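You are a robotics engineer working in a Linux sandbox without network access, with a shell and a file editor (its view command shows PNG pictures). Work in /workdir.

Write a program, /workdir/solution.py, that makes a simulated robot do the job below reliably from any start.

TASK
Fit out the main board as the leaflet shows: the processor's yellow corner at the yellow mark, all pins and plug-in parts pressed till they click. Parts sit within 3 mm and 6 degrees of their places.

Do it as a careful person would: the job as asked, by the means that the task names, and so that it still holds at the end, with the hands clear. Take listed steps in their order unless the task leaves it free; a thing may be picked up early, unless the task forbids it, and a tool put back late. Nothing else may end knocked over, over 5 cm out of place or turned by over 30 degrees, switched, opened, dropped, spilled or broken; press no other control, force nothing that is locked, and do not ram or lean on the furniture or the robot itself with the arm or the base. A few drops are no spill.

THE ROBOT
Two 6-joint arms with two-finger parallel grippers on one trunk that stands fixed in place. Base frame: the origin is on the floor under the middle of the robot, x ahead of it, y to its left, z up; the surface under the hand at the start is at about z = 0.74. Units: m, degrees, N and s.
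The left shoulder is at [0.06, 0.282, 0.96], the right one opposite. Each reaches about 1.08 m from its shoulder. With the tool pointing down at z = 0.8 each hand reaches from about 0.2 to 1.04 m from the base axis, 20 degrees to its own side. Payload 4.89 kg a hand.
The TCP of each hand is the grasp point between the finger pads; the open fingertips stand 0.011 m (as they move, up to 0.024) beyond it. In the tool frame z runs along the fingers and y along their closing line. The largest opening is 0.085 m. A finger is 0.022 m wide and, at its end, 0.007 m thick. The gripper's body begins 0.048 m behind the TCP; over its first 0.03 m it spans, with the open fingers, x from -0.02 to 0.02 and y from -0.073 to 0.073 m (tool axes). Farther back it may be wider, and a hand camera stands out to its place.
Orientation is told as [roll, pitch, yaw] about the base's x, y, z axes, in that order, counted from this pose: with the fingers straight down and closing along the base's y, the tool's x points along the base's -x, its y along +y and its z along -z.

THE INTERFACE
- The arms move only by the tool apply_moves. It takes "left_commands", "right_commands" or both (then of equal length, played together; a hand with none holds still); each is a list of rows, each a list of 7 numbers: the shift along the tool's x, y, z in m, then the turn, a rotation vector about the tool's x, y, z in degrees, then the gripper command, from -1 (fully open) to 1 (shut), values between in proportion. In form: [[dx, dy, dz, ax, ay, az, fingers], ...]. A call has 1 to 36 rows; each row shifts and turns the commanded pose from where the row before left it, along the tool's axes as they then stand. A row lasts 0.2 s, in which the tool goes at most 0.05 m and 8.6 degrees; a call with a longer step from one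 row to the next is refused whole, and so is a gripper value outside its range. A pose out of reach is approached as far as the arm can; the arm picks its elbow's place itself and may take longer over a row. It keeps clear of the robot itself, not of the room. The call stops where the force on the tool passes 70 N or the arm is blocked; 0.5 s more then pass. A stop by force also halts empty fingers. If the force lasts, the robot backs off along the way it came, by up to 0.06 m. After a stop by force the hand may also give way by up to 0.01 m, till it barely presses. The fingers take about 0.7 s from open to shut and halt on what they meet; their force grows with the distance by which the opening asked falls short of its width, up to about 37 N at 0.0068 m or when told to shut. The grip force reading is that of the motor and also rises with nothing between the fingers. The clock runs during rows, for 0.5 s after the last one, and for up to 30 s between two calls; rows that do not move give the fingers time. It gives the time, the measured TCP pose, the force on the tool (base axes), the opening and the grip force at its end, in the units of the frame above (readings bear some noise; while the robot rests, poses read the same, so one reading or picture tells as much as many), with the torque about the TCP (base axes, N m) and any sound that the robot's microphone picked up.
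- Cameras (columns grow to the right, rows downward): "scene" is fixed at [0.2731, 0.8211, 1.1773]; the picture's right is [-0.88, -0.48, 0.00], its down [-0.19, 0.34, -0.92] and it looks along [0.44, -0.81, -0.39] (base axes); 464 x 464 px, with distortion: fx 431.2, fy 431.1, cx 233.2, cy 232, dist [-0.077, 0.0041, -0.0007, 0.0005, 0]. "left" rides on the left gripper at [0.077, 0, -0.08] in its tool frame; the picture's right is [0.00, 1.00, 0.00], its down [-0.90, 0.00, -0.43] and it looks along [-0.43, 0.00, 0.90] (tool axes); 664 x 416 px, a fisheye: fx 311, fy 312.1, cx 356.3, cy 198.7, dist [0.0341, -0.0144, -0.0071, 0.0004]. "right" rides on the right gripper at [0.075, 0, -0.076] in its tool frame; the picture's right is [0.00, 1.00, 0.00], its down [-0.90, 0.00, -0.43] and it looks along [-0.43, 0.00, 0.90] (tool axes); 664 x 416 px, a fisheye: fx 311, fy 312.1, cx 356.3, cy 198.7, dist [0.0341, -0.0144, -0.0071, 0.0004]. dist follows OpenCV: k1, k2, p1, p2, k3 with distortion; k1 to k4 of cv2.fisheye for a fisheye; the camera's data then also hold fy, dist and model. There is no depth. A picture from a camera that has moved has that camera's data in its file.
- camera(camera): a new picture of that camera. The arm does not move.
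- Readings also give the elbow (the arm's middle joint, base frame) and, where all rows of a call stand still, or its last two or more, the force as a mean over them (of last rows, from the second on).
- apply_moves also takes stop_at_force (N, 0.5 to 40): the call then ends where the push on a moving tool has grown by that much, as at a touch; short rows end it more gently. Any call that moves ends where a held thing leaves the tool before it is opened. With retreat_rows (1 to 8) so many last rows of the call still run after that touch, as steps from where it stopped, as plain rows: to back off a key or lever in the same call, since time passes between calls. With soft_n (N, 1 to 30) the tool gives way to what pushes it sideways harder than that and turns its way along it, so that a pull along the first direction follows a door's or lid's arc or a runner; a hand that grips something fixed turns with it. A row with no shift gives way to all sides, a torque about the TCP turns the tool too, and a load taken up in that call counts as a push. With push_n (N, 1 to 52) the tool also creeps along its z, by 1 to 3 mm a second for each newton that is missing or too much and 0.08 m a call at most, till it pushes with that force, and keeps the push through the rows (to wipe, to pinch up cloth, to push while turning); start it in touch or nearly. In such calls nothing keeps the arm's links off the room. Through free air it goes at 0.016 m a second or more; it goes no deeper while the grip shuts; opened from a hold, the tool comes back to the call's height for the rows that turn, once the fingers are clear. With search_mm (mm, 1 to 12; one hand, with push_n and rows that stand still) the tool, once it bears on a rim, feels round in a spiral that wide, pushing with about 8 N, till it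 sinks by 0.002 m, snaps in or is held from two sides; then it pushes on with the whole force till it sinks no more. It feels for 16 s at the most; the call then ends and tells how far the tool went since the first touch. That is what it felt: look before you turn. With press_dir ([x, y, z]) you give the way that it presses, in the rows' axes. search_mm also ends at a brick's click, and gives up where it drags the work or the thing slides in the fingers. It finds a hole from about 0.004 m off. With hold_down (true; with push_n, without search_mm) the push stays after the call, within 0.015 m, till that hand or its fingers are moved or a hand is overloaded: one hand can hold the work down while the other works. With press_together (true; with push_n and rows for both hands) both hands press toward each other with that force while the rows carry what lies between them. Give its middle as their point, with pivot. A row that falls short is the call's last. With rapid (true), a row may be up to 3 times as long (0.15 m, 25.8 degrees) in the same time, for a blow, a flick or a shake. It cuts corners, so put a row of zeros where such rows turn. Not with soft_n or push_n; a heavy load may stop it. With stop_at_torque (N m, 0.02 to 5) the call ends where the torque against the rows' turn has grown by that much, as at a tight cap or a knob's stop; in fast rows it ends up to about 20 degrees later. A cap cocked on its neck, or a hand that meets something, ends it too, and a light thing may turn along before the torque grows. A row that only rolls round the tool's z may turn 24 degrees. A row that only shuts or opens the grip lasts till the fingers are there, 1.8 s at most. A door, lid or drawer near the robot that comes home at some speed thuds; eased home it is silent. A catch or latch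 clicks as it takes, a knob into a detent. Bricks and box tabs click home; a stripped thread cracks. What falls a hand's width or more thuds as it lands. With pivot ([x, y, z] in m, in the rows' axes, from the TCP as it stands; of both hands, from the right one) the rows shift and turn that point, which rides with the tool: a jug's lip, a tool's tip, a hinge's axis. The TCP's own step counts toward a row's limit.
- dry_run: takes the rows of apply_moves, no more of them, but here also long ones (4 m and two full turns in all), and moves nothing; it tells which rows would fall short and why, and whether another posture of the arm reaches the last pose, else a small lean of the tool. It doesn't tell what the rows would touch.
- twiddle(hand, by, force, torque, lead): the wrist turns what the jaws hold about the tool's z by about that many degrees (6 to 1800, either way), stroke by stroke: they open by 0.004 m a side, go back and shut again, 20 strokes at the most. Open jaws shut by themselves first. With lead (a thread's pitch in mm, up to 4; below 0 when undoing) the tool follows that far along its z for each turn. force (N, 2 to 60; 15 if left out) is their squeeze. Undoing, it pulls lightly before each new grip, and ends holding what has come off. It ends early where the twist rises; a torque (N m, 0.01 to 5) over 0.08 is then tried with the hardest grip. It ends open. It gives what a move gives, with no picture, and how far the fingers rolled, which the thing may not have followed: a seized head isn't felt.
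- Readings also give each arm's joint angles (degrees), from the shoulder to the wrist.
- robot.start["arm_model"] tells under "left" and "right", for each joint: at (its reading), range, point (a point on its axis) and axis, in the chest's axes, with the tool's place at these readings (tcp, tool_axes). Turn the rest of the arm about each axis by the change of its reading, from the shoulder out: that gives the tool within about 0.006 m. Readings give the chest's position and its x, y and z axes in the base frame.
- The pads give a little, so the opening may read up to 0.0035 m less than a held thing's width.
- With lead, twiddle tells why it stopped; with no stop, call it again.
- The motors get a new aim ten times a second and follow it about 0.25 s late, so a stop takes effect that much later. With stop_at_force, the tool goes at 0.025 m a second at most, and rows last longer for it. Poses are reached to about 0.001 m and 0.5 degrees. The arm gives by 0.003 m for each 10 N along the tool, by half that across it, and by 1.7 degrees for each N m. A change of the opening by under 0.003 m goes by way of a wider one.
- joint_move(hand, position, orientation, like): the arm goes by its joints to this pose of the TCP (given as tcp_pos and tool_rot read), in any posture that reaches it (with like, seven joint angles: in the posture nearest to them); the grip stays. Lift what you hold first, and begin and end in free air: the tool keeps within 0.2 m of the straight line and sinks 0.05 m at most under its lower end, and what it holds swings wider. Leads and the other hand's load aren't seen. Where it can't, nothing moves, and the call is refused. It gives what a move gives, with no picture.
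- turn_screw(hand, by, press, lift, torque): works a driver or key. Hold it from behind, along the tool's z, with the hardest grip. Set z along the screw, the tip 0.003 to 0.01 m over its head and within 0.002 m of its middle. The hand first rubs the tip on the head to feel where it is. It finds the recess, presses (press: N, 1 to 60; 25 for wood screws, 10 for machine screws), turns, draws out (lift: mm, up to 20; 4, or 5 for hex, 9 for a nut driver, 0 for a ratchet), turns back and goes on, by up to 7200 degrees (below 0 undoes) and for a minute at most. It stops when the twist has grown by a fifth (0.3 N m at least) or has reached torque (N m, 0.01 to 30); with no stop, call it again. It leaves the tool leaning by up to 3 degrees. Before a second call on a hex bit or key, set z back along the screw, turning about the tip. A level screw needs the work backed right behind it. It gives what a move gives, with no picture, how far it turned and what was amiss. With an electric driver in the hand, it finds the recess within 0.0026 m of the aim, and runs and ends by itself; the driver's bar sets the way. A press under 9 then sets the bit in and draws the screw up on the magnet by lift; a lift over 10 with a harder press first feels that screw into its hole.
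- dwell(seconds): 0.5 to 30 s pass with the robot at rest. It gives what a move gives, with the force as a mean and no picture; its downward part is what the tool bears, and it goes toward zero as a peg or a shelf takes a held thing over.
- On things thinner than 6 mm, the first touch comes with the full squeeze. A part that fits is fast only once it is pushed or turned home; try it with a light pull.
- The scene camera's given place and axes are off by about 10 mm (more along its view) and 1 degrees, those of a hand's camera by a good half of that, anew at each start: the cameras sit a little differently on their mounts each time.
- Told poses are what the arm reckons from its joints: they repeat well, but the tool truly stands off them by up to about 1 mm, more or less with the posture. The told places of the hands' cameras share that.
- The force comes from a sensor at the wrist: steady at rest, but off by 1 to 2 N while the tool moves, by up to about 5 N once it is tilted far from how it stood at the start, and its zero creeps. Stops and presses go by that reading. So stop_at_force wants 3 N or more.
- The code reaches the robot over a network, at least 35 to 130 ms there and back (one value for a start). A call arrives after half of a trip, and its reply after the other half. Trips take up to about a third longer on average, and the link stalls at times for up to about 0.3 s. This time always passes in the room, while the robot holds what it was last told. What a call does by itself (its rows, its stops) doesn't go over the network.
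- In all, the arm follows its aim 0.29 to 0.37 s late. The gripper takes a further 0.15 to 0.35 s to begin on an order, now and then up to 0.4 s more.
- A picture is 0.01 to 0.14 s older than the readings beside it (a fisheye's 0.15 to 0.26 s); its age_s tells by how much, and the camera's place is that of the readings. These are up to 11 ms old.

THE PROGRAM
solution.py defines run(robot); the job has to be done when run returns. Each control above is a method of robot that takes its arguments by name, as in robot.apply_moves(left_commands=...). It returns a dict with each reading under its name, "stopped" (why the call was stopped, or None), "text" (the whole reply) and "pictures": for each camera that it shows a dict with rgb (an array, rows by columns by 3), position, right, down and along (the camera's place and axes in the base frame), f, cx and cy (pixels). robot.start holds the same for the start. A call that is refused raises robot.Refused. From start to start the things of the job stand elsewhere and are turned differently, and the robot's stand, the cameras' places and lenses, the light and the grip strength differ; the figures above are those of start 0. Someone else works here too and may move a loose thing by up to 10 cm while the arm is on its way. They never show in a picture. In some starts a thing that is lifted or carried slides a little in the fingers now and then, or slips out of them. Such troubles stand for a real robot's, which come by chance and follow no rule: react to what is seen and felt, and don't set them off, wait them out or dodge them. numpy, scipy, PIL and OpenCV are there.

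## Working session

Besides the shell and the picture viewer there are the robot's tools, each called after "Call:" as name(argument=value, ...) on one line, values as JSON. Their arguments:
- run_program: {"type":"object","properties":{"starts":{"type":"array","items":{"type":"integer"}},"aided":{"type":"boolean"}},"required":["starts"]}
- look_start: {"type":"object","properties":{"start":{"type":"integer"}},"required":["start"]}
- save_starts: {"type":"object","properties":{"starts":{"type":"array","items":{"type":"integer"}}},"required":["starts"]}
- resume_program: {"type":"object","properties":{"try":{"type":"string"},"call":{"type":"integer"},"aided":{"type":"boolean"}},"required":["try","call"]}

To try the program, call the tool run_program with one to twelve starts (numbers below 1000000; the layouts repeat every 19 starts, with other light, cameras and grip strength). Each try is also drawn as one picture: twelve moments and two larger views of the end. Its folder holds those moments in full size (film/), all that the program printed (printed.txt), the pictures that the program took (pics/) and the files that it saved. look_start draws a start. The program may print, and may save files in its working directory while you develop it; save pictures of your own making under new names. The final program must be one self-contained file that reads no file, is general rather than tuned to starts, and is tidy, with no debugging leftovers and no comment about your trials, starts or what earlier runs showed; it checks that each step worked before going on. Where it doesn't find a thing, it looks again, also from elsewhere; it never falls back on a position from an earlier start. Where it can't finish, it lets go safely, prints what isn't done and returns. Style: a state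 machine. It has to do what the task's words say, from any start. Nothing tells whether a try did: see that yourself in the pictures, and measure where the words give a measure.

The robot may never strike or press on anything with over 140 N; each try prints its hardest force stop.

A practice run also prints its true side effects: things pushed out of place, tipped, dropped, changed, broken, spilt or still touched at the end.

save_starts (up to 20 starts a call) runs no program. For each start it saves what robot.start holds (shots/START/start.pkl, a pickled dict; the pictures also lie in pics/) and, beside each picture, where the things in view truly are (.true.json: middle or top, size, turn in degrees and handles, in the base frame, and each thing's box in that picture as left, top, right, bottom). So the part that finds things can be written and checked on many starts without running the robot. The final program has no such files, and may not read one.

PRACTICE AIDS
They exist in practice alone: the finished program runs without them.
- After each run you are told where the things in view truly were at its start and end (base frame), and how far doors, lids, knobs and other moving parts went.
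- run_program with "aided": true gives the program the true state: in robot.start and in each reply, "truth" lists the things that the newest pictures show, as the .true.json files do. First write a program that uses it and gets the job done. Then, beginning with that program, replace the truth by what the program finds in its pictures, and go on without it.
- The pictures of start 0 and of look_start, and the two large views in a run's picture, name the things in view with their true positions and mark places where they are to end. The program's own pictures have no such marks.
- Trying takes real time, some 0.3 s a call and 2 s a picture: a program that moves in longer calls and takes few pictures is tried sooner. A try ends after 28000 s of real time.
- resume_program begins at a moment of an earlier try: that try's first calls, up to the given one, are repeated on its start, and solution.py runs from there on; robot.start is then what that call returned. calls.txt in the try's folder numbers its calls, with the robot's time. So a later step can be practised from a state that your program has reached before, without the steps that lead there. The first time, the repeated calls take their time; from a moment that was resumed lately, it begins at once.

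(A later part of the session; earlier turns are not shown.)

Call:
run_program(starts=[1,5,3,8,16,6,0,12], aided=true)

```text
start 1: the program ran to its end; ended at 357 s after 158 calls; force stops 0; side effects: none; picture: runs/013_start1/film.png
truly, at the start (base frame, m): main board middle [0.579, 0.036, 0.759], turned -92.0 degrees; processor middle [0.703, -0.132, 0.759], turned 0.0 degrees; finned cooler middle [0.683, -0.272, 0.761], turned 0.0 degrees; push pin middle [0.618, -0.126, 0.766], turned 90.0 degrees; push pin middle [0.504, -0.155, 0.747], turned -71.0 degrees; push pin middle [0.654, -0.161, 0.751], turned -138.0 degrees; push pin middle [0.604, -0.224, 0.751], turned -53.0 degrees; memory card middle [0.54, -0.182, 0.761], turned -90.0 degrees; memory card middle [0.575, -0.183, 0.761], turned -90.0 degrees; sound card middle [0.771, 0.335, 0.742], turned -56.0 degrees; network card middle [0.713, 0.204, 0.75], turned 148.0 degrees; square heat sink middle [0.759, 0.012, 0.75], turned -30.0 degrees; narrow heat sink middle [0.625, 0.349, 0.755], turned 152.0 degrees; disk module middle [0.586, 0.316, 0.766], turned -90.0 degrees; security module middle [0.587, 0.266, 0.76], turned -90.0 degrees; boot stick middle [0.587, 0.216, 0.766], turned -90.0 degrees
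truly, at the end (base frame, m): main board middle [0.579, 0.036, 0.759], turned -92.0 degrees; finned cooler middle [0.598, 0.0, 0.786], turned 178.0 degrees; push pin middle [0.562, 0.038, 0.783], turned -122.0 degrees; push pin middle [0.635, -0.04, 0.783], turned 75.0 degrees; push pin middle [0.652, -0.162, 0.751], turned -138.0 degrees; push pin middle [0.605, -0.225, 0.751], turned -53.0 degrees; memory card middle [0.54, -0.182, 0.761], turned -90.0 degrees; memory card middle [0.575, -0.183, 0.761], turned -90.0 degrees; sound card middle [0.771, 0.335, 0.742], turned -56.0 degrees; network card middle [0.713, 0.204, 0.75], turned 148.0 degrees; square heat sink middle [0.759, 0.012, 0.75], turned -30.0 degrees; narrow heat sink middle [0.625, 0.349, 0.755], turned 152.0 degrees; disk module middle [0.586, 0.316, 0.766], turned -90.0 degrees; security module middle [0.587, 0.266, 0.76], turned -90.0 degrees; boot stick middle [0.587, 0.216, 0.766], turned -90.0 degrees; start button block middle [0.388, 0.353, 0.752], turned -47.0 degrees
Not done: push pin, push pin, narrow heat sink, square heat sink, switch, buzzer, coin cell, disk module, boot stick, security module, memory card, memory card, sound card, network card

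start 5: the program ran to its end; ended at 705 s after 357 calls; force stops 0; side effects: none; picture: runs/013_start5/film.png
truly, at the start (base frame, m): main board middle [0.67, 0.09, 0.759], turned -90.0 degrees; processor middle [0.753, -0.081, 0.759], turned 0.0 degrees; finned cooler middle [0.753, -0.163, 0.762], turned -90.0 degrees; push pin middle [0.431, 0.02, 0.746], turned -60.0 degrees; push pin middle [0.683, -0.135, 0.751], turned 115.0 degrees; push pin middle [0.533, -0.163, 0.746], turned 40.0 degrees; push pin middle [0.504, -0.17, 0.746], turned -1.0 degrees; memory card middle [0.591, -0.134, 0.761], turned -90.0 degrees; memory card middle [0.626, -0.134, 0.761], turned -90.0 degrees; sound card middle [0.779, 0.394, 0.746], turned 15.0 degrees; network card middle [0.496, 0.287, 0.742], turned -42.0 degrees; square heat sink middle [0.833, 0.021, 0.75], turned -163.0 degrees; narrow heat sink middle [0.829, 0.154, 0.751], turned -61.0 degrees; disk module middle [0.666, 0.377, 0.766], turned -88.0 degrees; security module middle [0.668, 0.327, 0.76], turned -88.0 degrees; boot stick middle [0.67, 0.277, 0.766], turned -88.0 degrees
truly, at the end (base frame, m): main board middle [0.67, 0.09, 0.759], turned -90.0 degrees; finned cooler middle [0.69, 0.054, 0.786], turned 0.0 degrees; push pin middle [0.727, 0.017, 0.783], turned 102.0 degrees; push pin middle [0.682, -0.133, 0.751], turned 115.0 degrees; push pin middle [0.652, 0.092, 0.783], turned -121.0 degrees; push pin middle [0.56, 0.094, 0.747], turned 8.0 degrees; memory card middle [0.591, -0.134, 0.761], turned -90.0 degrees; memory card middle [0.626, -0.134, 0.761], turned -90.0 degrees; sound card middle [0.779, 0.394, 0.746], turned 15.0 degrees; network card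 middle [0.496, 0.287, 0.742], turned -42.0 degrees; square heat sink middle [0.833, 0.021, 0.75], turned -163.0 degrees; narrow heat sink middle [0.829, 0.154, 0.751], turned -61.0 degrees; disk module middle [0.666, 0.377, 0.766], turned -88.0 degrees; security module middle [0.668, 0.327, 0.76], turned -88.0 degrees; boot stick middle [0.67, 0.277, 0.766], turned -88.0 degrees; start button block middle [0.476, 0.159, 0.752], turned -163.0 degrees
push pin: the fingers did not close on the push pin as planned
push pin: the push pin slipped out of the fingers
push pin: the fingers did not close on the push pin as planned
push pin: the push pin slipped out of the fingers
Not done: push pin, push pin, narrow heat sink, square heat sink, switch, buzzer, coin cell, disk module, boot stick, security module, memory card, memory card, sound card, network card

start 3: the program ran to its end; ended at 311 s after 140 calls; force stops 0; side effects: none; picture: runs/013_start3/film.png
truly, at the start (base frame, m): main board middle [0.618, 0.146, 0.759], turned -90.0 degrees; processor middle [0.677, -0.041, 0.759], turned -2.0 degrees; finned cooler middle [0.768, -0.144, 0.76], turned -108.0 degrees; push pin middle [0.598, -0.062, 0.751], turned 53.0 degrees; push pin middle [0.486, -0.045, 0.751], turned 132.0 degrees; push pin middle [0.579, -0.092, 0.751], turned -83.0 degrees; push pin middle [0.585, -0.203, 0.746], turned 111.0 degrees; memory card middle [0.513, -0.088, 0.761], turned -92.0 degrees; memory card middle [0.548, -0.089, 0.761], turned -92.0 degrees; sound card middle [0.702, 0.442, 0.749], turned 53.0 degrees; network card middle [0.802, 0.298, 0.742], turned -82.0 degrees; square heat sink middle [0.362, 0.467, 0.75], turned -27.0 degrees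; narrow heat sink middle [0.691, 0.348, 0.756], turned -97.0 degrees; disk module middle [0.527, 0.441, 0.766], turned -87.0 degrees; security module middle [0.529, 0.391, 0.76], turned -87.0 degrees; boot stick middle [0.531, 0.341, 0.766], turned -87.0 degrees
truly, at the end (base frame, m): main board middle [0.618, 0.146, 0.759], turned -90.0 degrees; processor middle [0.677, -0.041, 0.759], turned -2.0 degrees; finned cooler middle [0.768, -0.144, 0.76], turned -108.0 degrees; push pin middle [0.598, -0.062, 0.751], turned 53.0 degrees; push pin middle [0.486, -0.045, 0.751], turned 132.0 degrees; push pin middle [0.579, -0.092, 0.751], turned -83.0 degrees; push pin middle [0.585, -0.203, 0.746], turned 111.0 degrees; memory card middle [0.513, -0.088, 0.761], turned -92.0 degrees; memory card middle [0.548, -0.089, 0.761], turned -92.0 degrees; sound card middle [0.663, 0.241, 0.793], turned -90.0 degrees; network card middle [0.675, 0.203, 0.793], turned -89.0 degrees; square heat sink middle [0.362, 0.467, 0.75], turned -27.0 degrees; narrow heat sink middle [0.691, 0.348, 0.756], turned -97.0 degrees; disk module middle [0.527, 0.441, 0.766], turned -87.0 degrees; security module middle [0.529, 0.391, 0.76], turned -87.0 degrees; boot stick middle [0.531, 0.341, 0.766], turned -87.0 degrees
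network card: the fingers did not close on the network card as planned
Not done: processor, cooler, push pin, push pin, push pin, push pin, narrow heat sink, square heat sink, switch, buzzer, coin cell, disk module, boot stick, security module, memory card, memory card

start 8: the program ran to its end; ended at 445 s after 248 calls; force stops 0; side effects: none; picture: runs/013_start8/film.png
truly, at the start (base frame, m): main board middle [0.684, 0.036, 0.759], turned -86.0 degrees; processor middle [0.747, -0.136, 0.759], turned 0.0 degrees; finned cooler middle [0.807, -0.246, 0.762], turned -135.0 degrees; push pin middle [0.654, -0.121, 0.751], turned -76.0 degrees; push pin middle [0.556, -0.153, 0.749], turned -86.0 degrees; push pin middle [0.694, -0.178, 0.751], turned -29.0 degrees; push pin middle [0.497, -0.166, 0.746], turned -50.0 degrees; memory card middle [0.585, -0.188, 0.761], turned -90.0 degrees; memory card middle [0.62, -0.188, 0.761], turned -90.0 degrees; sound card middle [0.849, -0.012, 0.741], turned -79.0 degrees; network card middle [0.474, 0.23, 0.742], turned 147.0 degrees; square heat sink middle [0.875, 0.339, 0.75], turned -26.0 degrees; narrow heat sink middle [0.481, 0.373, 0.751], turned -11.0 degrees; disk module middle [0.628, 0.318, 0.766], turned -90.0 degrees; security module middle [0.628, 0.268, 0.76], turned -90.0 degrees; boot stick middle [0.628, 0.218, 0.766], turned -90.0 degrees
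truly, at the end (base frame, m): main board middle [0.684, 0.036, 0.759], turned -87.0 degrees; processor middle [0.747, -0.136, 0.759], turned 0.0 degrees; finned cooler middle [0.807, -0.246, 0.762], turned -135.0 degrees; push pin middle [0.654, -0.121, 0.751], turned -76.0 degrees; push pin middle [0.556, -0.153, 0.749], turned -86.0 degrees; push pin middle [0.694, -0.178, 0.751], turned -29.0 degrees; push pin middle [0.497, -0.166, 0.746], turned -50.0 degrees; memory card middle [0.585, -0.188, 0.761], turned -90.0 degrees; memory card middle [0.62, -0.188, 0.761], turned -90.0 degrees; sound card middle [0.849, -0.012, 0.741], turned -79.0 degrees; network card middle [0.738, 0.096, 0.793], turned -86.0 degrees; square heat sink middle [0.875, 0.339, 0.75], turned -26.0 degrees; narrow heat sink middle [0.481, 0.373, 0.751], turned -11.0 degrees; disk module middle [0.628, 0.318, 0.766], turned -90.0 degrees; security module middle [0.628, 0.268, 0.76], turned -90.0 degrees; boot stick middle [0.628, 0.218, 0.766], turned -90.0 degrees
sound card: there is no room to take the sound card
sound card: there is no room to take the sound card
sound card: there is no room to take the sound card
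sound card: there is no room to take the sound card
sound card: there is no room to take the sound card
sound card: there is no room to take the sound card
sound card: there is no room to take the sound card
sound card: there is no room to take the sound card
sound card: there is no room to take the sound card
sound card: there is no room to take the sound card
sound card: there is no room to take the sound card
sound card: there is no room to take the sound card
sound card: there is no room to take the sound card
sound card: there is no room to take the sound card
sound card: there is no room to take the sound card
Not done: processor, cooler, push pin, push pin, push pin, push pin, narrow heat sink, square heat sink, switch, buzzer, coin cell, disk module, boot stick, security module, memory card, memory card

start 16: the program ran to its end; ended at 315 s after 150 calls; force stops 0; side effects: none; picture: runs/013_start16/film.png
truly, at the start (base frame, m): main board middle [0.584, 0.031, 0.759], turned -92.0 degrees; processor middle [0.697, -0.136, 0.759], turned 0.0 degrees; finned cooler middle [0.776, -0.248, 0.76], turned -54.0 degrees; push pin middle [0.623, -0.219, 0.751], turned -18.0 degrees; push pin middle [0.638, -0.153, 0.751], turned -65.0 degrees; push pin middle [0.671, -0.293, 0.746], turned 30.0 degrees; push pin middle [0.614, -0.289, 0.746], turned -159.0 degrees; memory card middle [0.535, -0.188, 0.761], turned -90.0 degrees; memory card middle [0.57, -0.188, 0.761], turned -90.0 degrees; sound card middle [0.773, 0.114, 0.741], turned -49.0 degrees; network card middle [0.78, 0.324, 0.744], turned -151.0 degrees; square heat sink middle [0.686, 0.342, 0.755], turned 94.0 degrees; narrow heat sink middle [0.491, 0.264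, 0.754], turned 71.0 degrees; disk module middle [0.578, 0.318, 0.766], turned -90.0 degrees; security module middle [0.578, 0.268, 0.76], turned -90.0 degrees; boot stick middle [0.578, 0.218, 0.766], turned -90.0 degrees
truly, at the end (base frame, m): main board middle [0.583, 0.031, 0.759], turned -92.0 degrees; processor middle [0.697, -0.136, 0.759], turned 0.0 degrees; finned cooler middle [0.776, -0.248, 0.76], turned -54.0 degrees; push pin middle [0.623, -0.219, 0.751], turned -18.0 degrees; push pin middle [0.638, -0.153, 0.751], turned -65.0 degrees; push pin middle [0.671, -0.293, 0.746], turned 30.0 degrees; push pin middle [0.614, -0.289, 0.746], turned -159.0 degrees; memory card middle [0.535, -0.188, 0.761], turned -90.0 degrees; memory card middle [0.57, -0.188, 0.761], turned -90.0 degrees; sound card middle [0.773, 0.114, 0.741], turned -49.0 degrees; network card middle [0.78, 0.324, 0.744], turned -151.0 degrees; square heat sink middle [0.568, 0.088, 0.771], turned -92.0 degrees; narrow heat sink middle [0.602, -0.07, 0.772], turned -92.0 degrees; disk module middle [0.578, 0.318, 0.766], turned -90.0 degrees; security module middle [0.578, 0.268, 0.76], turned -90.0 degrees; boot stick middle [0.578, 0.218, 0.766], turned -90.0 degrees
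Not done: processor, cooler, push pin, push pin, push pin, push pin, coin cell, disk module, boot stick, security module, memory card, memory card, sound card, network card

start 6: the program ran to its end; ended at 323 s after 152 calls; force stops 0; side effects: none; picture: runs/013_start6/film.png
truly, at the start (base frame, m): main board middle [0.62, 0.04, 0.759], turned -90.0 degrees; processor middle [0.664, -0.132, 0.759], turned -1.0 degrees; finned cooler middle [0.687, -0.262, 0.762], turned 92.0 degrees; push pin middle [0.465, -0.112, 0.746], turned 156.0 degrees; push pin middle [0.565, -0.127, 0.751], turned -11.0 degrees; push pin middle [0.582, -0.22, 0.751], turned -83.0 degrees; push pin middle [0.617, -0.253, 0.751], turned 151.0 degrees; memory card middle [0.501, -0.18, 0.761], turned -91.0 degrees; memory card middle [0.536, -0.181, 0.761], turned -91.0 degrees; sound card middle [0.793, 0.234, 0.744], turned -147.0 degrees; network card middle [0.439, 0.012, 0.742], turned -118.0 degrees; square heat sink middle [0.81, 0.315, 0.75], turned 71.0 degrees; narrow heat sink middle [0.378, 0.213, 0.751], turned 83.0 degrees; disk module middle [0.578, 0.318, 0.766], turned -90.0 degrees; security module middle [0.578, 0.268, 0.76], turned -90.0 degrees; boot stick middle [0.578, 0.218, 0.766], turned -90.0 degrees
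truly, at the end (base frame, m): main board middle [0.62, 0.04, 0.759], turned -90.0 degrees; processor middle [0.664, -0.132, 0.759], turned -1.0 degrees; finned cooler middle [0.687, -0.262, 0.762], turned 92.0 degrees; push pin middle [0.465, -0.112, 0.746], turned 156.0 degrees; push pin middle [0.565, -0.127, 0.751], turned -11.0 degrees; push pin middle [0.582, -0.22, 0.751], turned -83.0 degrees; push pin middle [0.617, -0.253, 0.751], turned 151.0 degrees; memory card middle [0.501, -0.18, 0.761], turned -91.0 degrees; memory card middle [0.536, -0.181, 0.761], turned -91.0 degrees; sound card middle [0.793, 0.234, 0.744], turned -147.0 degrees; network card middle [0.439, 0.012, 0.742], turned -118.0 degrees; square heat sink middle [0.602, 0.096, 0.771], turned -90.0 degrees; narrow heat sink middle [0.642, -0.061, 0.772], turned -90.0 degrees; disk module middle [0.578, 0.318, 0.766], turned -90.0 degrees; security module middle [0.578, 0.268, 0.76], turned -90.0 degrees; boot stick middle [0.578, 0.218, 0.766], turned -90.0 degrees
Not done: processor, cooler, push pin, push pin, push pin, push pin, coin cell, disk module, boot stick, security module, memory card, memory card, sound card, network card

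start 0: the program ran to its end; ended at 252 s after 120 calls; force stops 0; side effects: none; picture: runs/013_start0/film.png
truly, at the start (base frame, m): main board middle [0.656, 0.044, 0.759], turned -173.0 degrees; processor middle [0.781, -0.128, 0.759], turned -3.0 degrees; finned cooler middle [0.81, -0.219, 0.762], turned 4.0 degrees; push pin middle [0.724, -0.131, 0.751], turned -105.0 degrees; push pin middle [0.715, -0.104, 0.751], turned -102.0 degrees; push pin middle [0.729, -0.237, 0.751], turned -39.0 degrees; push pin middle [0.676, -0.289, 0.746], turned -177.0 degrees; memory card middle [0.617, -0.171, 0.761], turned -93.0 degrees; memory card middle [0.652, -0.173, 0.761], turned -93.0 degrees; sound card middle [0.943, 0.311, 0.741], turned 175.0 degrees; network card middle [0.758, 0.363, 0.745], turned -150.0 degrees; square heat sink middle [0.878, 0.048, 0.75], turned 154.0 degrees; narrow heat sink middle [0.562, 0.355, 0.751], turned -62.0 degrees; disk module middle [0.678, 0.318, 0.766], turned -90.0 degrees; security module middle [0.678, 0.268, 0.76], turned -90.0 degrees; boot stick middle [0.678, 0.218, 0.766], turned -90.0 degrees
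truly, at the end (base frame, m): main board middle [0.656, 0.044, 0.759], turned -173.0 degrees; processor middle [0.781, -0.128, 0.759], turned -3.0 degrees; finned cooler middle [0.81, -0.219, 0.762], turned 4.0 degrees; push pin middle [0.724, -0.133, 0.752], turned -105.0 degrees; push pin middle [0.715, -0.106, 0.752], turned -102.0 degrees; push pin middle [0.728, -0.236, 0.752], turned -39.0 degrees; push pin middle [0.676, -0.289, 0.746], turned -177.0 degrees; memory card middle [0.617, -0.171, 0.761], turned -93.0 degrees; memory card middle [0.614, 0.089, 0.777], turned -173.0 degrees; sound card middle [0.943, 0.311, 0.741], turned 175.0 degrees; network card middle [0.758, 0.363, 0.745], turned -151.0 degrees; square heat sink middle [0.878, 0.048, 0.75], turned 154.0 degrees; narrow heat sink middle [0.562, 0.355, 0.751], turned -62.0 degrees; disk module middle [0.741, 0.134, 0.781], turned -172.0 degrees; security module middle [0.678, 0.268, 0.76], turned -90.0 degrees; boot stick middle [0.678, 0.218, 0.766], turned -90.0 degrees
Not done: processor, cooler, push pin, push pin, push pin, push pin, narrow heat sink, square heat sink, switch, buzzer, boot stick, security module, memory card, sound card, network card

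start 12: the program ran to its end; ended at 285 s after 129 calls; force stops 0; side effects: none; picture: runs/013_start12/film.png
truly, at the start (base frame, m): main board middle [0.686, 0.066, 0.759], turned 1.0 degrees; processor middle [0.913, -0.128, 0.759], turned -15.0 degrees; finned cooler middle [0.892, -0.208, 0.762], turned -105.0 degrees; push pin middle [0.818, -0.081, 0.751], turned -118.0 degrees; push pin middle [0.862, -0.114, 0.751], turned -55.0 degrees; push pin middle [0.803, -0.277, 0.747], turned -88.0 degrees; push pin middle [0.853, -0.295, 0.746], turned -66.0 degrees; memory card middle [0.743, -0.137, 0.761], turned -105.0 degrees; memory card middle [0.777, -0.146, 0.761], turned -105.0 degrees; sound card middle [0.941, 0.177, 0.744], turned 88.0 degrees; network card middle [0.994, 0.242, 0.742], turned 110.0 degrees; square heat sink middle [0.878, 0.027, 0.75], turned 39.0 degrees; narrow heat sink middle [0.949, 0.088, 0.751], turned 63.0 degrees; disk module middle [0.778, 0.318, 0.766], turned -90.0 degrees; security module middle [0.778, 0.268, 0.76], turned -90.0 degrees; boot stick middle [0.778, 0.218, 0.766], turned -90.0 degrees
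truly, at the end (base frame, m): main board middle [0.686, 0.066, 0.759], turned 1.0 degrees; processor middle [0.914, -0.129, 0.759], turned -15.0 degrees; finned cooler middle [0.893, -0.208, 0.762], turned -105.0 degrees; push pin middle [0.818, -0.082, 0.751], turned -119.0 degrees; push pin middle [0.862, -0.113, 0.752], turned -55.0 degrees; push pin middle [0.803, -0.277, 0.747], turned -88.0 degrees; push pin middle [0.853, -0.295, 0.746], turned -66.0 degrees; memory card middle [0.744, -0.137, 0.761], turned -105.0 degrees; memory card middle [0.724, -0.008, 0.777], turned 1.0 degrees; sound card middle [0.941, 0.177, 0.744], turned 88.0 degrees; network card middle [0.994, 0.242, 0.742], turned 110.0 degrees; square heat sink middle [0.878, 0.027, 0.75], turned 39.0 degrees; narrow heat sink middle [0.949, 0.088, 0.751], turned 63.0 degrees; disk module middle [0.778, 0.318, 0.766], turned -90.0 degrees; security module middle [0.63, -0.014, 0.775], turned 2.0 degrees; boot stick middle [0.589, 0.019, 0.782], turned 1.0 degrees
boot stick: the right camera has no free view
Not done: processor, cooler, push pin, push pin, push pin, push pin, narrow heat sink, square heat sink, switch, buzzer, coin cell, disk module, memory card, sound card, network card
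```

```bash
cd /workdir; cut -c1-250 runs/013_start1/log.txt
```

```text
    0.0 #0   CALIBRATE  
   50.8 #39      l 3 {} moved (0.1 0.2 0.1)  F (0.1 -0.2 0.6) op 50.4/50.0  
   56.6 #42      l 3 {} moved (0.1 0.0 0.0)  F (-0.1 0.3 0.0) op 20.3/20.0  
   73.7 #48      r 3 {} moved (0.0 -0.2 0.0)  F (-0.2 -0.2 -0.6) op 50.4/50.0  
   79.7 #51      r 3 {} moved (0.0 -0.1 0.0)  F (-0.6 -0.1 0.2) op 20.3/20.0  
   83.5 #53    stock 16 views; missing [] mounts ['(2.8 -4.9 2.5)(-0.3 -0.4 -0.4)', '(3.8 -0.2 -0.1)(-0.4 -0.5 -0.5)']
   83.5 #53 == CHOOSE  [('processor', (35, 20, 5))] cpu 49 mem 406
   83.5 #53   LOOK  
   83.5 #53    plan right 12.2 [w37 tip(0,-0,-1) t1 g6.5 s0.0 c4.0]
  117.6 #55   APPROACH  
  119.9 #56      r 3 {} moved (0.0 0.0 0.1)  F (-0.1 0.0 0.9) op 50.4/50.5  
  123.7 #58    sight True held (-0.2 0.2 0.5)(-0.2 1.2 -0.3) ev1 score 0.47/277 truth(0.4 0.8 -0.5) tilt 1/0
  123.7 #58    plan right 12.1 [w37 tip(0,-0,-1) t1 g6.5 s0.0 c3.8]
  123.7 #58   PICK  
  128.6 #60      r 7 {'stop_at_force': 5} moved (-0.7 0.0 -25.8)  F (-0.3 -0.1 -0.5) op 50.4/50.5  
  130.5 #61      r 3 {} moved (0.1 0.0 0.2)  F (-0.5 0.1 -0.8) op 37.6/0.0  
  132.4 #62   CARRY  
  132.4 #62   ALIGN  w37 tip(0,0,-1) t0 g6.5 s3.2 c8.1
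  138.3 #64      r 5 {} moved (-1.1 0.9 -5.7)  F (-0.5 0.1 -0.2) op 37.1/0.0  
  143.3 #66      off by (-1.6 -1.4 0.1)(0.1 0.2 0.0)
  143.3 #67    anchor (0.1 0.0 0.0)(0.0 0.0 0.2) ['(0.0 -0.0 0.6)(-0.0 -0.2 -0.0)', '(0.8 -0.9 0.3)(0.0 -0.1 -0.2)'] elev [53, 47] dist [133, 199]
  143.3 #67    load True (0.7 0.4 -0.3)(-1.6 0.3 -0.2) ev2 score 0.53/240 truth(-0.6 0.6 0.3) tilt 2/1
  143.3 #67   SEAT  
  147.8 #69      r 7 {'stop_at_force': 4} moved (1.1 0.2 -6.3) at (0.5 0.0 0.8)(-0.2 0.1 -0.0) F (0.1 -0.2 0.1) op 37.1/0.0 stopped in row 7 (right hand): TOUCH; the commanded pose now lies on the row's line, as far along as t 
  149.1 #70      r 3 {'push_n': 4, 'soft_n': 1} moved (0.0 0.0 -0.1) at (0.5 -0.0 0.7)(-0.3 0.1 -0.1) F (-0.9 -0.3 4.0) op 37.1/0.0  
  149.1 #70   RELEASE  
  151.2 #71      r 3 {} moved (0.0 0.0 0.1)  F (-0.2 0.4 -0.2) op 49.9/50.1  
  153.2 #72   VERIFY  
  153.2 #74    anchor (-0.1 -0.3 0.0)(0.0 0.0 0.1) ['(0.0 -0.0 0.6)(-0.1 -0.2 -0.0)', '(0.6 -1.1 0.3)(0.0 -0.1 -0.1)'] elev [56, 48] dist [148, 204]
  153.2 #74    fitted processor beside 0.3 height 0.3 tilt 0.7 (0.1 -0.2 -0.0)(0.5 -0.5 0.2) ev3 score 0.59/229 truth(-0.7 1.0 0.1) tilt 1/0
  153.2 #74 == CHOOSE  [('cooler', (35, 20, 9.7))] cpu 53 mem 406
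  153.2 #74   LOOK  
  153.2 #74    plan right 2.8 [w50 tip(0,-0,18) t5 g6.5 s0.0 c2.0]
  159.2 #76   APPROACH  
  161.2 #77      r 3 {} moved (0.0 0.0 0.1)  F (-0.2 1.1 0.0) op 63.2/63.0  
  164.7 #79    sight True  (0.0 0.1 1.2)(0.4 0.0 -0.0) ev4 score 0.65/1683 truth(0.6 0.7 -0.0) tilt 5/5
  164.7 #79    plan right 2.8 [w50 tip(0,-0,18) t5 g6.5 s0.0 c2.0]
  164.7 #79   PICK  
  168.5 #80      r 5 {} moved (-0.3 0.8 -3.7)  F (-0.2 0.1 -0.5) op 62.7/63.0  
  171.1 #81      r 9 {'stop_at_force': 5} moved (0.3 2.2 -35.6)  F (-0.3 -0.1 -0.5) op 63.2/63.0  
  173.4 #82      r 3 {} moved (0.0 0.0 0.1)  F (-0.3 0.0 -0.4) op 49.9/0.0  
  175.3 #83   CARRY  
  175.3 #83   ALIGN  w50 tip(-0,-0,18) t0 g6.5 s0.0 c1.1
  192.6 #88      off by (-0.2 1.6 -2.5)(0.1 0.3 0.2)
  192.6 #89    anchor (-1.0 -0.0 0.0)(0.0 0.0 -0.1) ['(0.0 -0.0 0.6)(0.0 -0.1 0.0)', '(-0.7 -0.6 -0.6)(0.2 -0.0 -0.0)'] elev [57, 22] dist [147, 188]
  192.6 #89    load True (-0.4 0.0 -0.1)(0.3 -0.1 0.1) ev5 score 0.65/1019 truth(0.7 1.9 -0.2) tilt 1/1
  192.6 #89   SEAT  
  199.3 #91      r 8 {'stop_at_force': 4} moved (0.4 -0.2 -9.3) at (0.1 -0.0 0.1)(-0.0 0.1 0.1) F (-0.7 -0.2 2.5) op 49.9/0.0  
  200.7 #92      r 3 {'push_n': 4, 'soft_n': 1} moved (0.1 0.1 -0.1) at (0.2 0.1 -0.0)(-0.0 0.1 0.1) F (0.5 0.0 4.5) op 49.9/0.0  
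  200.7 #92   RELEASE  
  203.0 #93      r 3 {} moved (-0.1 -0.1 0.1)  F (-0.5 0.4 -0.5) op 63.2/62.9  
  205.2 #94   VERIFY  
  205.2 #96    anchor (-0.3 0.1 0.0)(0.0 0.0 0.0) ['(0.0 -0.0 0.8)(-0.1 -0.2 -0.0)', '(-0.9 -0.4 -0.6)(0.1 -0.0 0.0)'] elev [61, 24] dist [169, 191]
  205.2 #96    fitted cooler beside 0.4 height 0.1 tilt 0.2 (0.2 0.0 -0.1)(-0.2 0.1 0.2) ev6 score 0.64/1209 truth(0.5 1.6 -0.2) tilt 0/0
  205.2 #96 == CHOOSE  [('push pin', (-2.5, -17.5, 0.7))] cpu 61 mem 406
  205.2 #96   LOOK  
  205.2 #96    plan right 5.1 [w13 tip(-0,-0,26) t0 g6.5 s0.0 c3.2]
  214.6 #98   APPROACH  
  216.9 #99      r 3 {} moved (0.0 0.0 0.0)  F (0.1 -1.2 -0.1) op 25.9/25.6  
  221.3 #101    sight True held (-0.4 0.5 0.4)(0.2 -0.6 0.2) ev7 score 0.47/101 truth(0.5 0.9 0.0) tilt 1/0
  221.3 #101    plan right 4.9 [w13 tip(-0,-0,26) t1 g6.5 s0.0 c3.0]
  221.3 #101   PICK  
  226.9 #103      r 9 {'stop_at_force': 5} moved (-0.6 -0.4 -34.9)  F (-0.3 -0.2 -0.4) op 25.9/25.6  
  228.6 #104      r 3 {} moved (0.0 0.1 0.1)  F (0.1 -0.1 -0.5) op 12.8/0.0  
  230.6 #105   CARRY  
  230.6 #105   ALIGN  w13 tip(0,0,27) t0 g6.5 s0.0 c1.9
  248.8 #111    anchor (-0.1 -0.5 0.0)(0.0 0.0 0.1) ['(-0.0 0.0 0.6)(-0.1 -0.1 -0.0)', '(0.3 -1.7 0.2)(0.1 -0.1 -0.2)'] elev [59, 41] dist [158, 200]
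  248.8 #111    load True (0.4 -1.1 0.1)(-1.8 -0.5 -0.0) ev8 score 0.45/69 truth(-0.3 1.5 0.2) tilt 2/1
  248.8 #111   SEAT  
  254.3 #113      r 13 {'stop_at_force': 4} moved (0.1 -1.1 -10.4) at (0.2 -0.6 6.5)(-0.0 0.2 0.2) F (-0.4 0.5 -1.1) op 12.8/0.0 stopped in row 10 (right hand): TOUCH; the commanded pose now lies on the row's line, as far along as  
  256.4 #114      r 7 {'push_n': 13, 'soft_n': 2} moved (0.2 0.0 -2.3) at (0.5 -0.6 4.2)(0.0 -0.0 0.2) F (-1.6 -1.3 13.7) op 12.8/0.0  
  258.4 #115      r 6 {'push_n': 22, 'soft_n': 4} moved (-0.2 0.2 -3.6) at (0.4 -0.4 0.6)(-0.0 -0.1 0.2) F (-3.1 -2.8 23.2) op 12.8/0.0  ['heard: snap']
  258.4 #115   RELEASE  
  260.9 #116      r 3 {} moved (0.0 0.0 0.0)  F (-0.2 -0.1 -0.3) op 25.6/25.8  
  263.1 #117   VERIFY  
  263.1 #119    anchor (-0.2 -0.4 0.0)(0.0 0.0 0.0) ['(0.0 0.0 0.6)(-0.0 -0.1 -0.0)', '(-0.0 -2.0 0.3)(0.2 0.0 -0.2)'] elev [62, 42] dist [166, 204]
  263.1 #119    fitted push pin beside 0.6 height 0.1 tilt 0.2 (0.2 -0.6 0.1)(-0.2 0.1 -0.0) ev9 score 0.42/65 truth(0.1 2.1 1.6) tilt 0/1
  263.1 #119 == CHOOSE  [('push pin', (72.5, 57.5, 0.7))] cpu 69 mem 422
  263.1 #119   LOOK  
  263.1 #119    plan right 21.9 [w9 tip(-0,0,12) t11 g4.0 s0.0 c13.0] HO [w13 tip(1,-0,30) t15 g6.5 s0.0 c2.9]
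  272.4 #121   APPROACH  
  274.8 #122      r 3 {} moved (0.1 0.2 -1.0)  F (-0.1 1.4 -0.2) op 16.3/16.8  
  279.9 #124    sight True  (-0.5 -0.2 0.3)(1.7 0.8 0.5) ev10 score 0.58/158 truth(-0.3 0.8 -0.4) tilt 92/91
  279.9 #124    plan right 21.6 [w9 tip(-1,0,11) t24 g4.0 s0.0 c11.5] HO [w13 tip(-3,1,34) t0 g6.5 s0.0 c3.8]
  279.9 #124   APPROACH  
  284.5 #126    sight True  (-0.1 -0.0 -0.1)(3.5 2.1 -0.2) ev11 score 0.54/217 truth(-0.2 0.8 -0.3) tilt 91/91
  284.5 #126    plan right 18.6 [w9 tip(-1,0,11) t21 g6.5 s0.0 c8.6] HO [w13 tip(-3,1,34) t0 g6.5 s0.0 c3.8]
  284.5 #126   PICK  
  288.6 #127      r 3 {} moved (0.0 0.1 0.0)  F (-0.4 -0.6 -0.2) op 21.6/21.8  
  292.7 #129      r 8 {'stop_at_force': 5} moved (11.7 -4.0 -30.0)  F (-0.2 0.0 -0.2) op 21.6/21.8  
  294.4 #130      r 3 {} moved (0.0 0.1 0.0)  F (-0.4 0.2 -0.5) op 8.8/0.0  
  296.4 #131   CARRY  
  296.4 #131   HAND_OVER  w13 tip(-3,1,34) t0 g6.5 s0.0 c3.8
  298.6 #132      l 3 {} moved (0.0 0.0 0.1)  F (1.1 -0.1 -0.5) op 22.4/22.6  
  308.4 #137    load True (-0.1 0.7 -2.5)(1.1 0.4 -0.4) ev12 score 0.31/66 truth(-0.0 1.0 2.3) tilt 38/39
  312.4 #139      l 5 {'stop_at_force': 4} moved (0.4 -11.5 -15.0)  F (0.4 -1.3 2.7) op 22.4/22.6  
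  314.3 #140      l 3 {} moved (-0.1 0.1 0.0)  F (0.2 -0.8 2.7) op 12.8/0.0  
  316.0 #141      r 3 {} moved (0.0 0.0 0.1)  F (0.5 -1.7 -1.5) op 18.4/18.8  
  319.5 #142   CARRY  
  319.5 #142   ALIGN  w13 tip(2,3,35) t0 g6.5 s0.0 c3.8
  323.8 #143      off by (-2.2 1.5 -0.3)(0.1 -0.2 -0.2)
  334.5 #148    anchor (0.2 0.8 0.0)(0.0 0.0 0.2) ['(0.0 0.0 0.2)(-0.1 0.0 0.0)', '(-0.3 -0.6 0.4)(0.0 -0.2 0.1)'] elev [61, 30] dist [162, 172]
  334.5 #148    load True (-1.4 -0.1 3.4)(-1.1 0.6 -0.0) ev13 score 0.57/75 truth(0.0 0.5 1.0) tilt 1/1
  334.5 #148   SEAT  
  339.4 #150      l 14 {'stop_at_force': 4} moved (0.1 -0.4 -10.5) at (-0.2 -0.2 6.5)(0.2 0.2 0.2) F (0.0 0.1 -0.7) op 12.5/0.0 stopped in row 10 (left hand): TOUCH; the commanded pose now lies on the row's line, as far along as t 
  341.5 #151      l 7 {'push_n': 13, 'soft_n': 2} moved (0.5 -0.5 -2.2) at (-0.2 -0.4 4.4)(0.5 0.7 0.2) F (0.0 0.2 10.6) op 12.5/0.0  
  343.4 #152      l 6 {'push_n': 22, 'soft_n': 4} moved (-0.1 0.0 -3.8) at (-0.4 -0.3 0.6)(0.6 0.8 0.2) F (-2.4 2.1 21.7) op 12.5/0.0  ['heard: snap']
  343.4 #152   RELEASE  
  345.8 #153      l 3 {} moved (0.2 0.0 0.1)  F (-0.4 0.2 0.3) op 25.3/25.5  
  347.7 #154   VERIFY  
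  347.7 #156    anchor (0.1 -0.1 0.0)(0.0 0.0 0.0) ['(0.0 0.0 0.4)(-0.1 -0.0 -0.0)', '(-0.1 -0.6 0.3)(0.0 -0.2 0.1)'] elev [61, 32] dist [159, 176]
  347.7 #156    fitted push pin beside 0.4 height 0.7 tilt 0.5 (0.3 -0.3 0.7)(0.4 0.3 -0.0) ev14 score 0.38/85 truth(-0.3 0.3 1.0) tilt 1/2
  347.7 #156   FINISH  
  353.2 #157      off by (2.2 1.8 -2.1)(-0.2 -0.3 -0.2)
  357.1 #158 END real 633 cpu 80 mem 422
```

```bash
cd /workdir; sed -n '45,$p' runs/013_start5/log.txt | cut -c1-200 | grep -v "anchor" | head -190
```

```text
  191.1 #91      r 3 {'push_n': 4, 'soft_n': 1} moved (-0.1 0.1 0.0) at (0.2 0.1 -0.3)(0.0 -0.1 -0.2) F (0.4 0.1 2.6) op 50.2/0.0  
  191.1 #91   RELEASE  
  193.9 #92      r 3 {} moved (-0.1 -0.1 -0.1)  F (-0.6 0.8 0.0) op 63.1/63.2  
  196.0 #93   VERIFY  
  196.0 #95    fitted cooler beside 0.7 height -0.1 tilt 0.2 (0.5 0.0 -0.3)(-0.1 -0.2 -0.2) ev6 score 0.66/1372 truth(-0.5 -0.5 0.0) tilt 0/0
  196.0 #95 == CHOOSE  [('push pin', (-2.5, -17.5, 0.7))] cpu 56 mem 389
  196.0 #95   LOOK  
  196.0 #95    plan right 17.3 [w13 tip(2,-0,23) t46 g6.5 s0.0 c10.8]
  203.5 #97   APPROACH  
  205.6 #98      r 3 {} moved (-0.2 0.0 -0.7)  F (0.5 0.4 0.3) op 25.8/25.6  
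  209.5 #100    sight True  (-0.7 0.5 1.1)(-2.4 0.0 1.2) ev7 score 0.56/94 truth(0.3 -0.4 -0.3) tilt 89/90
  209.5 #100    plan right 15.4 [w13 tip(2,-0,23) t44 g6.5 s0.0 c8.9]
  209.5 #100   PICK  
  215.2 #102      r 9 {'stop_at_force': 5} moved (1.8 25.3 -26.4)  F (0.7 0.5 0.6) op 25.8/25.6  
  217.2 #103      r 3 {} moved (0.0 0.0 0.0)  F (0.7 0.4 0.4) op 0.0/0.0  
  219.2 #104      r 3 {} moved (0.0 0.0 -0.1)  F (0.5 0.6 0.2) op 25.8/25.6  
  219.2 #104   RECOVER the fingers did not close on the push pin as planned 
  221.3 #105 == CHOOSE  [('push pin', (-2.5, -17.5, 0.7))] cpu 61 mem 389
  221.3 #105   LOOK  
  221.3 #105    plan right 17.0 [w13 tip(2,-0,31) t44 g6.5 s0.0 c10.0]
  227.5 #107   APPROACH  
  231.4 #109    sight False  (0.0 -0.0 -0.0)(0.0 0.0 0.0) ev8 score 0.01/113 truth(29.3 6.6 -0.3) tilt 89/90
  231.4 #109   SEARCH  
  239.4 #113    seek (503.7 -169.6 755.0) ('(456.5 -115.6 745.8)', 'ev9 score 0.63/91 truth(0.5 -0.4 1.2) tilt 90/90')
  239.4 #113   LOOK  
  239.4 #113    plan right 15.6 [w9 tip(-2,0,12) t4 g6.5 s0.0 c6.6] HO [w13 tip(-9,0,33) t15 g6.5 s0.0 c2.9]
  243.4 #115   APPROACH  
  245.4 #116      r 3 {} moved (0.1 0.0 0.0)  F (-0.5 0.2 0.5) op 22.0/21.8  
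  250.2 #118    sight True  (0.2 -0.5 0.5)(-19.1 86.2 -0.0) ev10 score 0.54/144 truth(0.3 0.1 0.8) tilt 90/90
  250.2 #118    plan right 15.1 [w9 tip(-0,-2,12) t6 g6.5 s0.0 c6.1] HO [w13 tip(-0,-9,29) t0 g6.5 s0.0 c2.5]
  250.2 #118   PICK  
  256.1 #120      r 7 {'stop_at_force': 5} moved (3.8 0.3 -26.8)  F (-0.1 0.3 0.6) op 22.0/21.8  
  258.1 #121      r 3 {} moved (0.0 0.0 0.0)  F (-0.3 0.0 0.5) op 8.4/0.0  
  260.0 #122   CARRY  
  260.0 #122   HAND_OVER  w13 tip(0,-9,33) t15 g6.5 s0.0 c2.9
  262.5 #123      l 3 {} moved (0.0 0.0 0.0)  F (1.4 -3.1 -1.3) op 22.8/22.6  
  265.4 #124      r 29 {} moved (25.6 47.8 46.9)  F (0.4 0.6 0.3) op 0.0/0.0 stopped in row 11 (right hand): the held thing left the tool 
  266.9 #125   RECOVER the push pin slipped out of the fingers 
  266.9 #125   SEARCH  
  271.8 #129    seek (474.3 -62.4 755.0) None
  284.7 #134    seek (474.3 -62.4 755.0) None
  284.7 #134   SURVEY  
  288.7 #135      l 3 {} moved (0.0 0.1 0.0)  F (-0.4 -0.1 -0.4) op 85.0/85.0  
  310.1 #152      r 3 {} moved (0.0 -0.1 0.0)  F (0.1 0.5 0.5) op 85.0/85.0  
  328.2 #168    stock 16 views; missing [] mounts ['(0.3 0.6 -7.1)(0.1 -0.3 -0.3)', '(0.5 -1.7 2.3)(-0.4 0.2 0.2)']
  328.2 #168 == CHOOSE  [('push pin', (-2.5, -17.5, 0.7))] cpu 81 mem 389
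  328.2 #168   LOOK  
  328.2 #168    plan right 15.4 [w9 tip(-2,0,12) t4 g6.5 s0.0 c6.4] HO [w13 tip(-9,0,29) t0 g6.5 s0.0 c2.5]
  341.4 #170   APPROACH  
  343.8 #171      r 3 {} moved (0.1 0.0 0.1)  F (-0.3 0.6 -0.2) op 21.7/21.8  
  348.4 #173    sight True  (0.2 0.6 1.4)(-2.1 3.4 0.5) ev12 score 0.48/155 truth(0.9 -0.2 -0.7) tilt 91/90
  348.4 #173    plan right 14.1 [w4 tip(-4,0,0) t1 g6.5 s0.0 c6.6] HO [w13 tip(0,-0,26) t0 g6.5 s0.0 c1.5]
  348.4 #173   APPROACH  
  351.6 #174      r 3 {} moved (0.0 0.0 0.1)  F (0.4 0.5 0.4) op 17.5/17.2  
  353.0 #176    sight True  (-0.1 -0.1 -0.3)(-1.6 3.7 -0.7) ev13 score 0.48/227 truth(1.1 -0.1 -0.4) tilt 92/90
  353.0 #176    plan right 14.7 [w4 tip(-2,0,0) t5 g6.5 s0.0 c7.1] HO [w13 tip(0,-0,26) t0 g6.5 s0.0 c1.5]
  353.0 #176   PICK  
  359.0 #178      r 7 {'stop_at_force': 5} moved (-3.1 -0.2 -27.2)  F (0.5 -0.3 0.4) op 17.5/17.2  
  360.8 #179      r 3 {} moved (-0.1 0.4 1.0)  F (0.0 0.5 2.9) op 0.0/0.0  
  362.6 #180      r 3 {} moved (-0.2 -0.1 -0.9)  F (0.6 0.1 0.0) op 16.7/17.2  
  362.6 #180   RECOVER the fingers did not close on the push pin as planned 
  364.5 #181   SURVEY  
  385.0 #198      r 3 {} moved (0.0 0.0 0.1)  F (0.2 0.2 0.1) op 85.0/85.0  
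  402.1 #214    stock 16 views; missing [] mounts ['(0.3 0.6 -7.1)(0.1 -0.3 -0.3)', '(0.5 -1.7 2.3)(-0.4 0.2 0.2)']
  402.1 #214 == CHOOSE  [('push pin', (-2.5, -17.5, 0.7))] cpu 96 mem 389
  402.1 #214   LOOK  
  402.1 #214    plan right 16.8 [w9 tip(-2,0,12) t8 g6.5 s0.0 c7.8] HO [w13 tip(-9,0,29) t0 g6.5 s0.0 c2.5]
  415.0 #216   APPROACH  
  417.4 #217      r 3 {} moved (-0.1 0.1 0.1)  F (0.2 0.5 0.3) op 22.0/21.8  
  421.6 #219    sight True  (-0.1 0.4 1.2)(-3.7 4.3 -0.5) ev15 score 0.54/138 truth(0.3 -0.0 -0.4) tilt 90/90
  421.6 #219    plan right 17.8 [w9 tip(-2,0,12) t14 g6.5 s0.0 c8.7] HO [w13 tip(-9,0,29) t0 g6.5 s0.0 c2.5]
  421.6 #219   PICK  
  427.4 #221      r 7 {'stop_at_force': 5} moved (-4.0 -4.9 -27.0)  F (1.1 -0.1 0.7) op 22.0/21.8  
  429.4 #222      r 3 {} moved (0.1 0.0 -0.1)  F (1.0 -0.2 0.9) op 8.7/0.0  
  431.4 #223   CARRY  
  431.4 #223   HAND_OVER  w13 tip(-9,0,33) t15 g6.5 s0.0 c2.9
  434.0 #224      l 3 {} moved (-0.1 0.0 -0.2)  F (-1.3 0.6 0.4) op 22.8/22.6  
  445.3 #229    load True (0.0 0.1 0.2)(-0.0 0.2 -0.4) ev16 score 0.42/59 truth(-0.1 0.8 0.3) tilt 51/50
  449.6 #231      l 7 {'stop_at_force': 4} moved (0.1 -14.9 -20.8)  F (0.1 -1.4 -0.6) op 22.8/22.6  
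  451.3 #232      l 3 {} moved (0.0 0.0 0.0)  F (0.2 -1.4 -0.5) op 12.9/0.0  
  453.5 #233      r 3 {} moved (0.0 0.0 0.0)  F (0.7 0.8 1.0) op 18.2/18.8  
  457.1 #234   CARRY  
  457.1 #234   ALIGN  w13 tip(-0,-9,32) t15 g6.5 s0.0 c2.9
  466.1 #239    load True (-0.1 0.7 0.2)(0.4 1.0 0.5) ev17 score 0.49/82 truth(-0.7 -0.5 0.8) tilt 1/1
  466.1 #239   SEAT  
  471.4 #241      l 13 {'stop_at_force': 4} moved (-0.2 0.5 -10.1) at (0.0 0.7 6.4)(0.0 -0.0 -0.1) F (-0.4 0.7 0.6) op 12.9/0.0 stopped in row 10 (left hand): TOUCH; the commanded pose now lies on the
  473.6 #242      l 7 {'push_n': 13, 'soft_n': 2} moved (-0.5 0.0 -2.2) at (-0.1 0.6 4.2)(-0.1 -0.4 -0.0) F (0.1 0.7 13.6) op 12.9/0.0  
  475.5 #243      l 6 {'push_n': 22, 'soft_n': 4} moved (0.3 0.1 -4.3) at (0.1 0.8 -0.1)(0.0 -0.3 -0.1) F (-2.8 1.2 22.9) op 12.9/0.0  ['heard: snap']
  475.5 #243   RELEASE  
  477.7 #244      l 3 {} moved (0.0 0.0 0.0)  F (-0.3 -0.2 0.4) op 25.5/25.9  
  479.9 #245   VERIFY  
  479.9 #247    fitted push pin beside 0.2 height 0.5 tilt 0.5 (0.2 0.0 0.5)(-0.1 -0.5 0.0) ev18 score 0.47/89 truth(-0.6 0.5 0.2) tilt 0/0
  479.9 #247 == CHOOSE  [('push pin', (72.5, 57.5, 0.7))] cpu 102 mem 389
  479.9 #247   LOOK  
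  479.9 #247    plan left 18.0 [w4 tip(-2,1,0) t12 g6.5 s0.0 c10.3] HO [w13 tip(0,-0,26) t0 g6.5 s0.0 c1.7]
  492.2 #250   APPROACH  
  493.9 #251      l 3 {} moved (-0.1 0.0 0.0)  F (-2.4 0.2 0.1) op 17.5/17.2  
  498.8 #253    sight True  (-0.0 0.2 0.9)(4.1 3.6 0.3) ev19 score 0.57/161 truth(-0.2 -0.3 -0.7) tilt 89/90
  498.8 #253    plan left 17.7 [w9 tip(-2,0,12) t13 g6.5 s0.0 c8.6] HO [w13 tip(-9,0,29) t0 g6.5 s0.0 c2.6]
  498.8 #253   APPROACH  
  501.4 #254      l 3 {} moved (0.0 0.0 0.1)  F (-0.7 1.1 0.6) op 21.7/21.8  
  503.4 #256    sight True  (-0.1 0.0 0.0)(3.1 1.4 -0.0) ev20 score 0.54/235 truth(-0.1 -0.3 -0.7) tilt 90/90
  503.4 #256    plan left 16.0 [w9 tip(-2,0,12) t10 g6.5 s0.0 c6.9] HO [w13 tip(-9,0,29) t0 g6.5 s0.0 c2.6]
  503.4 #256   PICK  
  508.4 #258      l 7 {'stop_at_force': 5} moved (1.7 -3.4 -27.1)  F (0.8 -0.2 -0.4) op 21.7/21.8  
  510.2 #259      l 3 {} moved (0.0 0.0 0.3)  F (0.8 -0.7 0.2) op 8.0/0.0  
  512.2 #260   CARRY  
  512.2 #260   HAND_OVER  w13 tip(-9,0,29) t0 g6.5 s0.0 c2.6
  513.9 #261      r 3 {} moved (0.0 0.0 0.0)  F (0.5 0.0 0.7) op 22.4/22.6  
  523.2 #266    load True (0.2 -0.7 -1.4)(-0.9 -0.3 -0.1) ev21 score 0.54/103 truth(-0.3 -0.2 0.7) tilt 46/46
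  527.3 #268      r 7 {'stop_at_force': 4} moved (-0.5 17.3 -19.3)  F (0.7 1.1 0.4) op 22.4/22.6  
  529.0 #269      r 3 {} moved (0.1 -1.3 -0.7)  F (2.1 -1.6 -0.3) op 12.5/0.0  
  529.0 #269   RECOVER the push pin slipped out of the fingers 
  530.5 #270      r 14 {} moved (0.0 -11.8 13.7)  F (1.8 1.5 0.4) op 12.5/0.0 stopped in row 5 (left hand): the held thing left the tool 
  530.5 #270   SEARCH  
  540.4 #275    seek (539.6 -76.0 755.0) None
  550.2 #279    seek (539.6 -76.0 755.0) None
  550.2 #279   SURVEY  
  557.6 #280      l 3 {} moved (0.0 -0.1 0.0)  F (0.5 0.0 -0.6) op 84.7/85.0  
  579.8 #298      r 3 {} moved (0.0 0.0 0.0)  F (1.7 1.7 0.3) op 84.7/85.0  
  598.9 #314    stock 16 views; missing [] mounts ['(0.3 0.6 -7.1)(0.1 -0.3 -0.3)', '(0.5 -1.7 2.3)(-0.4 0.2 0.2)']
  598.9 #314 == CHOOSE  [('push pin', (72.5, 57.5, 0.7))] cpu 127 mem 389
  598.9 #314   LOOK  
  598.9 #314    plan right 15.2 [w4 tip(-2,0,0) t0 g6.5 s0.0 c7.7] HO [w13 tip(0,-0,26) t0 g6.5 s0.0 c1.5]
  613.3 #316   APPROACH  
  615.6 #317      r 3 {} moved (0.0 0.0 0.1)  F (0.7 0.6 0.4) op 17.5/17.2  
  620.1 #319    sight True  (-0.1 0.2 1.1)(-0.9 3.3 -0.2) ev23 score 0.55/166 truth(-0.1 0.2 0.3) tilt 90/90
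  620.1 #319    plan right 14.6 [w9 tip(-4,0,12) t4 g6.5 s0.0 c5.6] HO [w13 tip(-9,0,33) t15 g6.5 s0.0 c2.9]
  620.1 #319   APPROACH  
  623.0 #320      r 3 {} moved (0.1 0.0 0.1)  F (0.5 0.4 -0.3) op 21.7/21.8  
  624.4 #322    sight True  (-0.1 0.1 0.0)(0.6 -3.3 0.5) ev24 score 0.52/241 truth(0.0 0.2 0.3) tilt 90/90
  624.4 #322    plan right 13.8 [w13 tip(0,-0,25) t45 g6.5 s0.0 c9.0]
  624.4 #322   APPROACH  
  628.6 #323      r 3 {} moved (0.0 -0.1 0.1)  F (0.9 -0.2 0.0) op 25.5/25.6  
  631.6 #325    sight True  (0.1 -0.1 -0.0)(-0.2 4.4 0.0) ev25 score 0.55/192 truth(-0.1 0.2 0.3) tilt 90/90
  631.6 #325    plan right 15.0 [w4 tip(-2,0,0) t5 g6.5 s0.0 c7.5] HO [w13 tip(0,-0,26) t0 g6.5 s0.0 c1.5]
  631.6 #325   PICK  
  634.7 #326      r 3 {} moved (0.1 -0.1 0.1)  F (-0.2 -0.5 0.7) op 17.5/17.2  
  641.9 #329      r 7 {'stop_at_force': 5} moved (-3.5 -0.3 -26.8)  F (0.6 -0.4 0.1) op 17.5/17.2  
  643.7 #330      r 3 {} moved (0.0 -0.1 -0.1)  F (0.7 -0.2 0.2) op 4.6/0.0  
  645.7 #331   CARRY  
  645.7 #331   HAND_OVER  w13 tip(0,-0,26) t0 g6.5 s0.0 c1.5
  648.2 #332      l 3 {} moved (0.0 0.0 0.0)  F (-0.9 0.0 -0.3) op 22.8/22.6  
  658.3 #337    load True (0.1 0.3 -0.1)(2.1 -0.1 0.0) ev26 score 0.51/108 truth(0.2 0.3 0.2) tilt 45/44
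  662.2 #339      l 7 {'stop_at_force': 4} moved (-0.5 -19.7 -20.1)  F (0.1 -1.2 -1.0) op 22.8/22.6  
  664.2 #340      l 3 {} moved (0.2 0.0 0.1)  F (0.2 -1.3 -0.7) op 12.9/0.0  
  666.2 #341      r 3 {} moved (0.0 0.0 -0.1)  F (0.9 1.5 0.1) op 14.1/14.2  
  669.7 #342   CARRY  
  669.7 #342   ALIGN  w13 tip(-0,-0,26) t0 g6.5 s0.0 c1.5
  679.3 #347    load True (-0.7 0.1 0.8)(0.8 1.4 0.0) ev27 score 0.45/91 truth(0.3 1.1 0.7) tilt 1/0
  679.3 #347   SEAT  
  685.0 #349      l 14 {'stop_at_force': 4} moved (0.2 0.0 -10.4) at (0.0 -0.4 7.0)(-0.1 0.1 -0.2) F (-0.8 0.0 0.3) op 12.9/0.0 stopped in row 10 (left hand): TOUCH; the commanded pose now lies on the
  687.1 #350      l 7 {'push_n': 13, 'soft_n': 2} moved (-0.3 0.1 -2.3) at (0.1 -0.4 4.7)(-0.2 -0.3 -0.2) F (-0.5 -0.1 12.2) op 12.9/0.0  
  689.1 #351      l 6 {'push_n': 22, 'soft_n': 4} moved (0.0 -0.1 -3.8) at (-0.0 -0.5 0.9)(-0.2 -0.2 -0.2) F (-2.5 1.1 22.3) op 12.9/0.0  ['heard: snap']
  689.1 #351   RELEASE  
  691.3 #352      l 3 {} moved (0.1 0.0 0.0)  F (-0.2 -0.1 0.1) op 26.2/25.9  
  693.5 #353   VERIFY  
  693.5 #355    fitted push pin beside 0.4 height 0.8 tilt 1.9 (0.2 -0.3 0.7)(-1.3 -1.5 0.0) ev28 score 0.45/95 truth(-0.2 0.8 1.0) tilt 2/1
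  693.5 #355   FINISH  
  704.8 #357 END real 1119 cpu 137 mem 389
```

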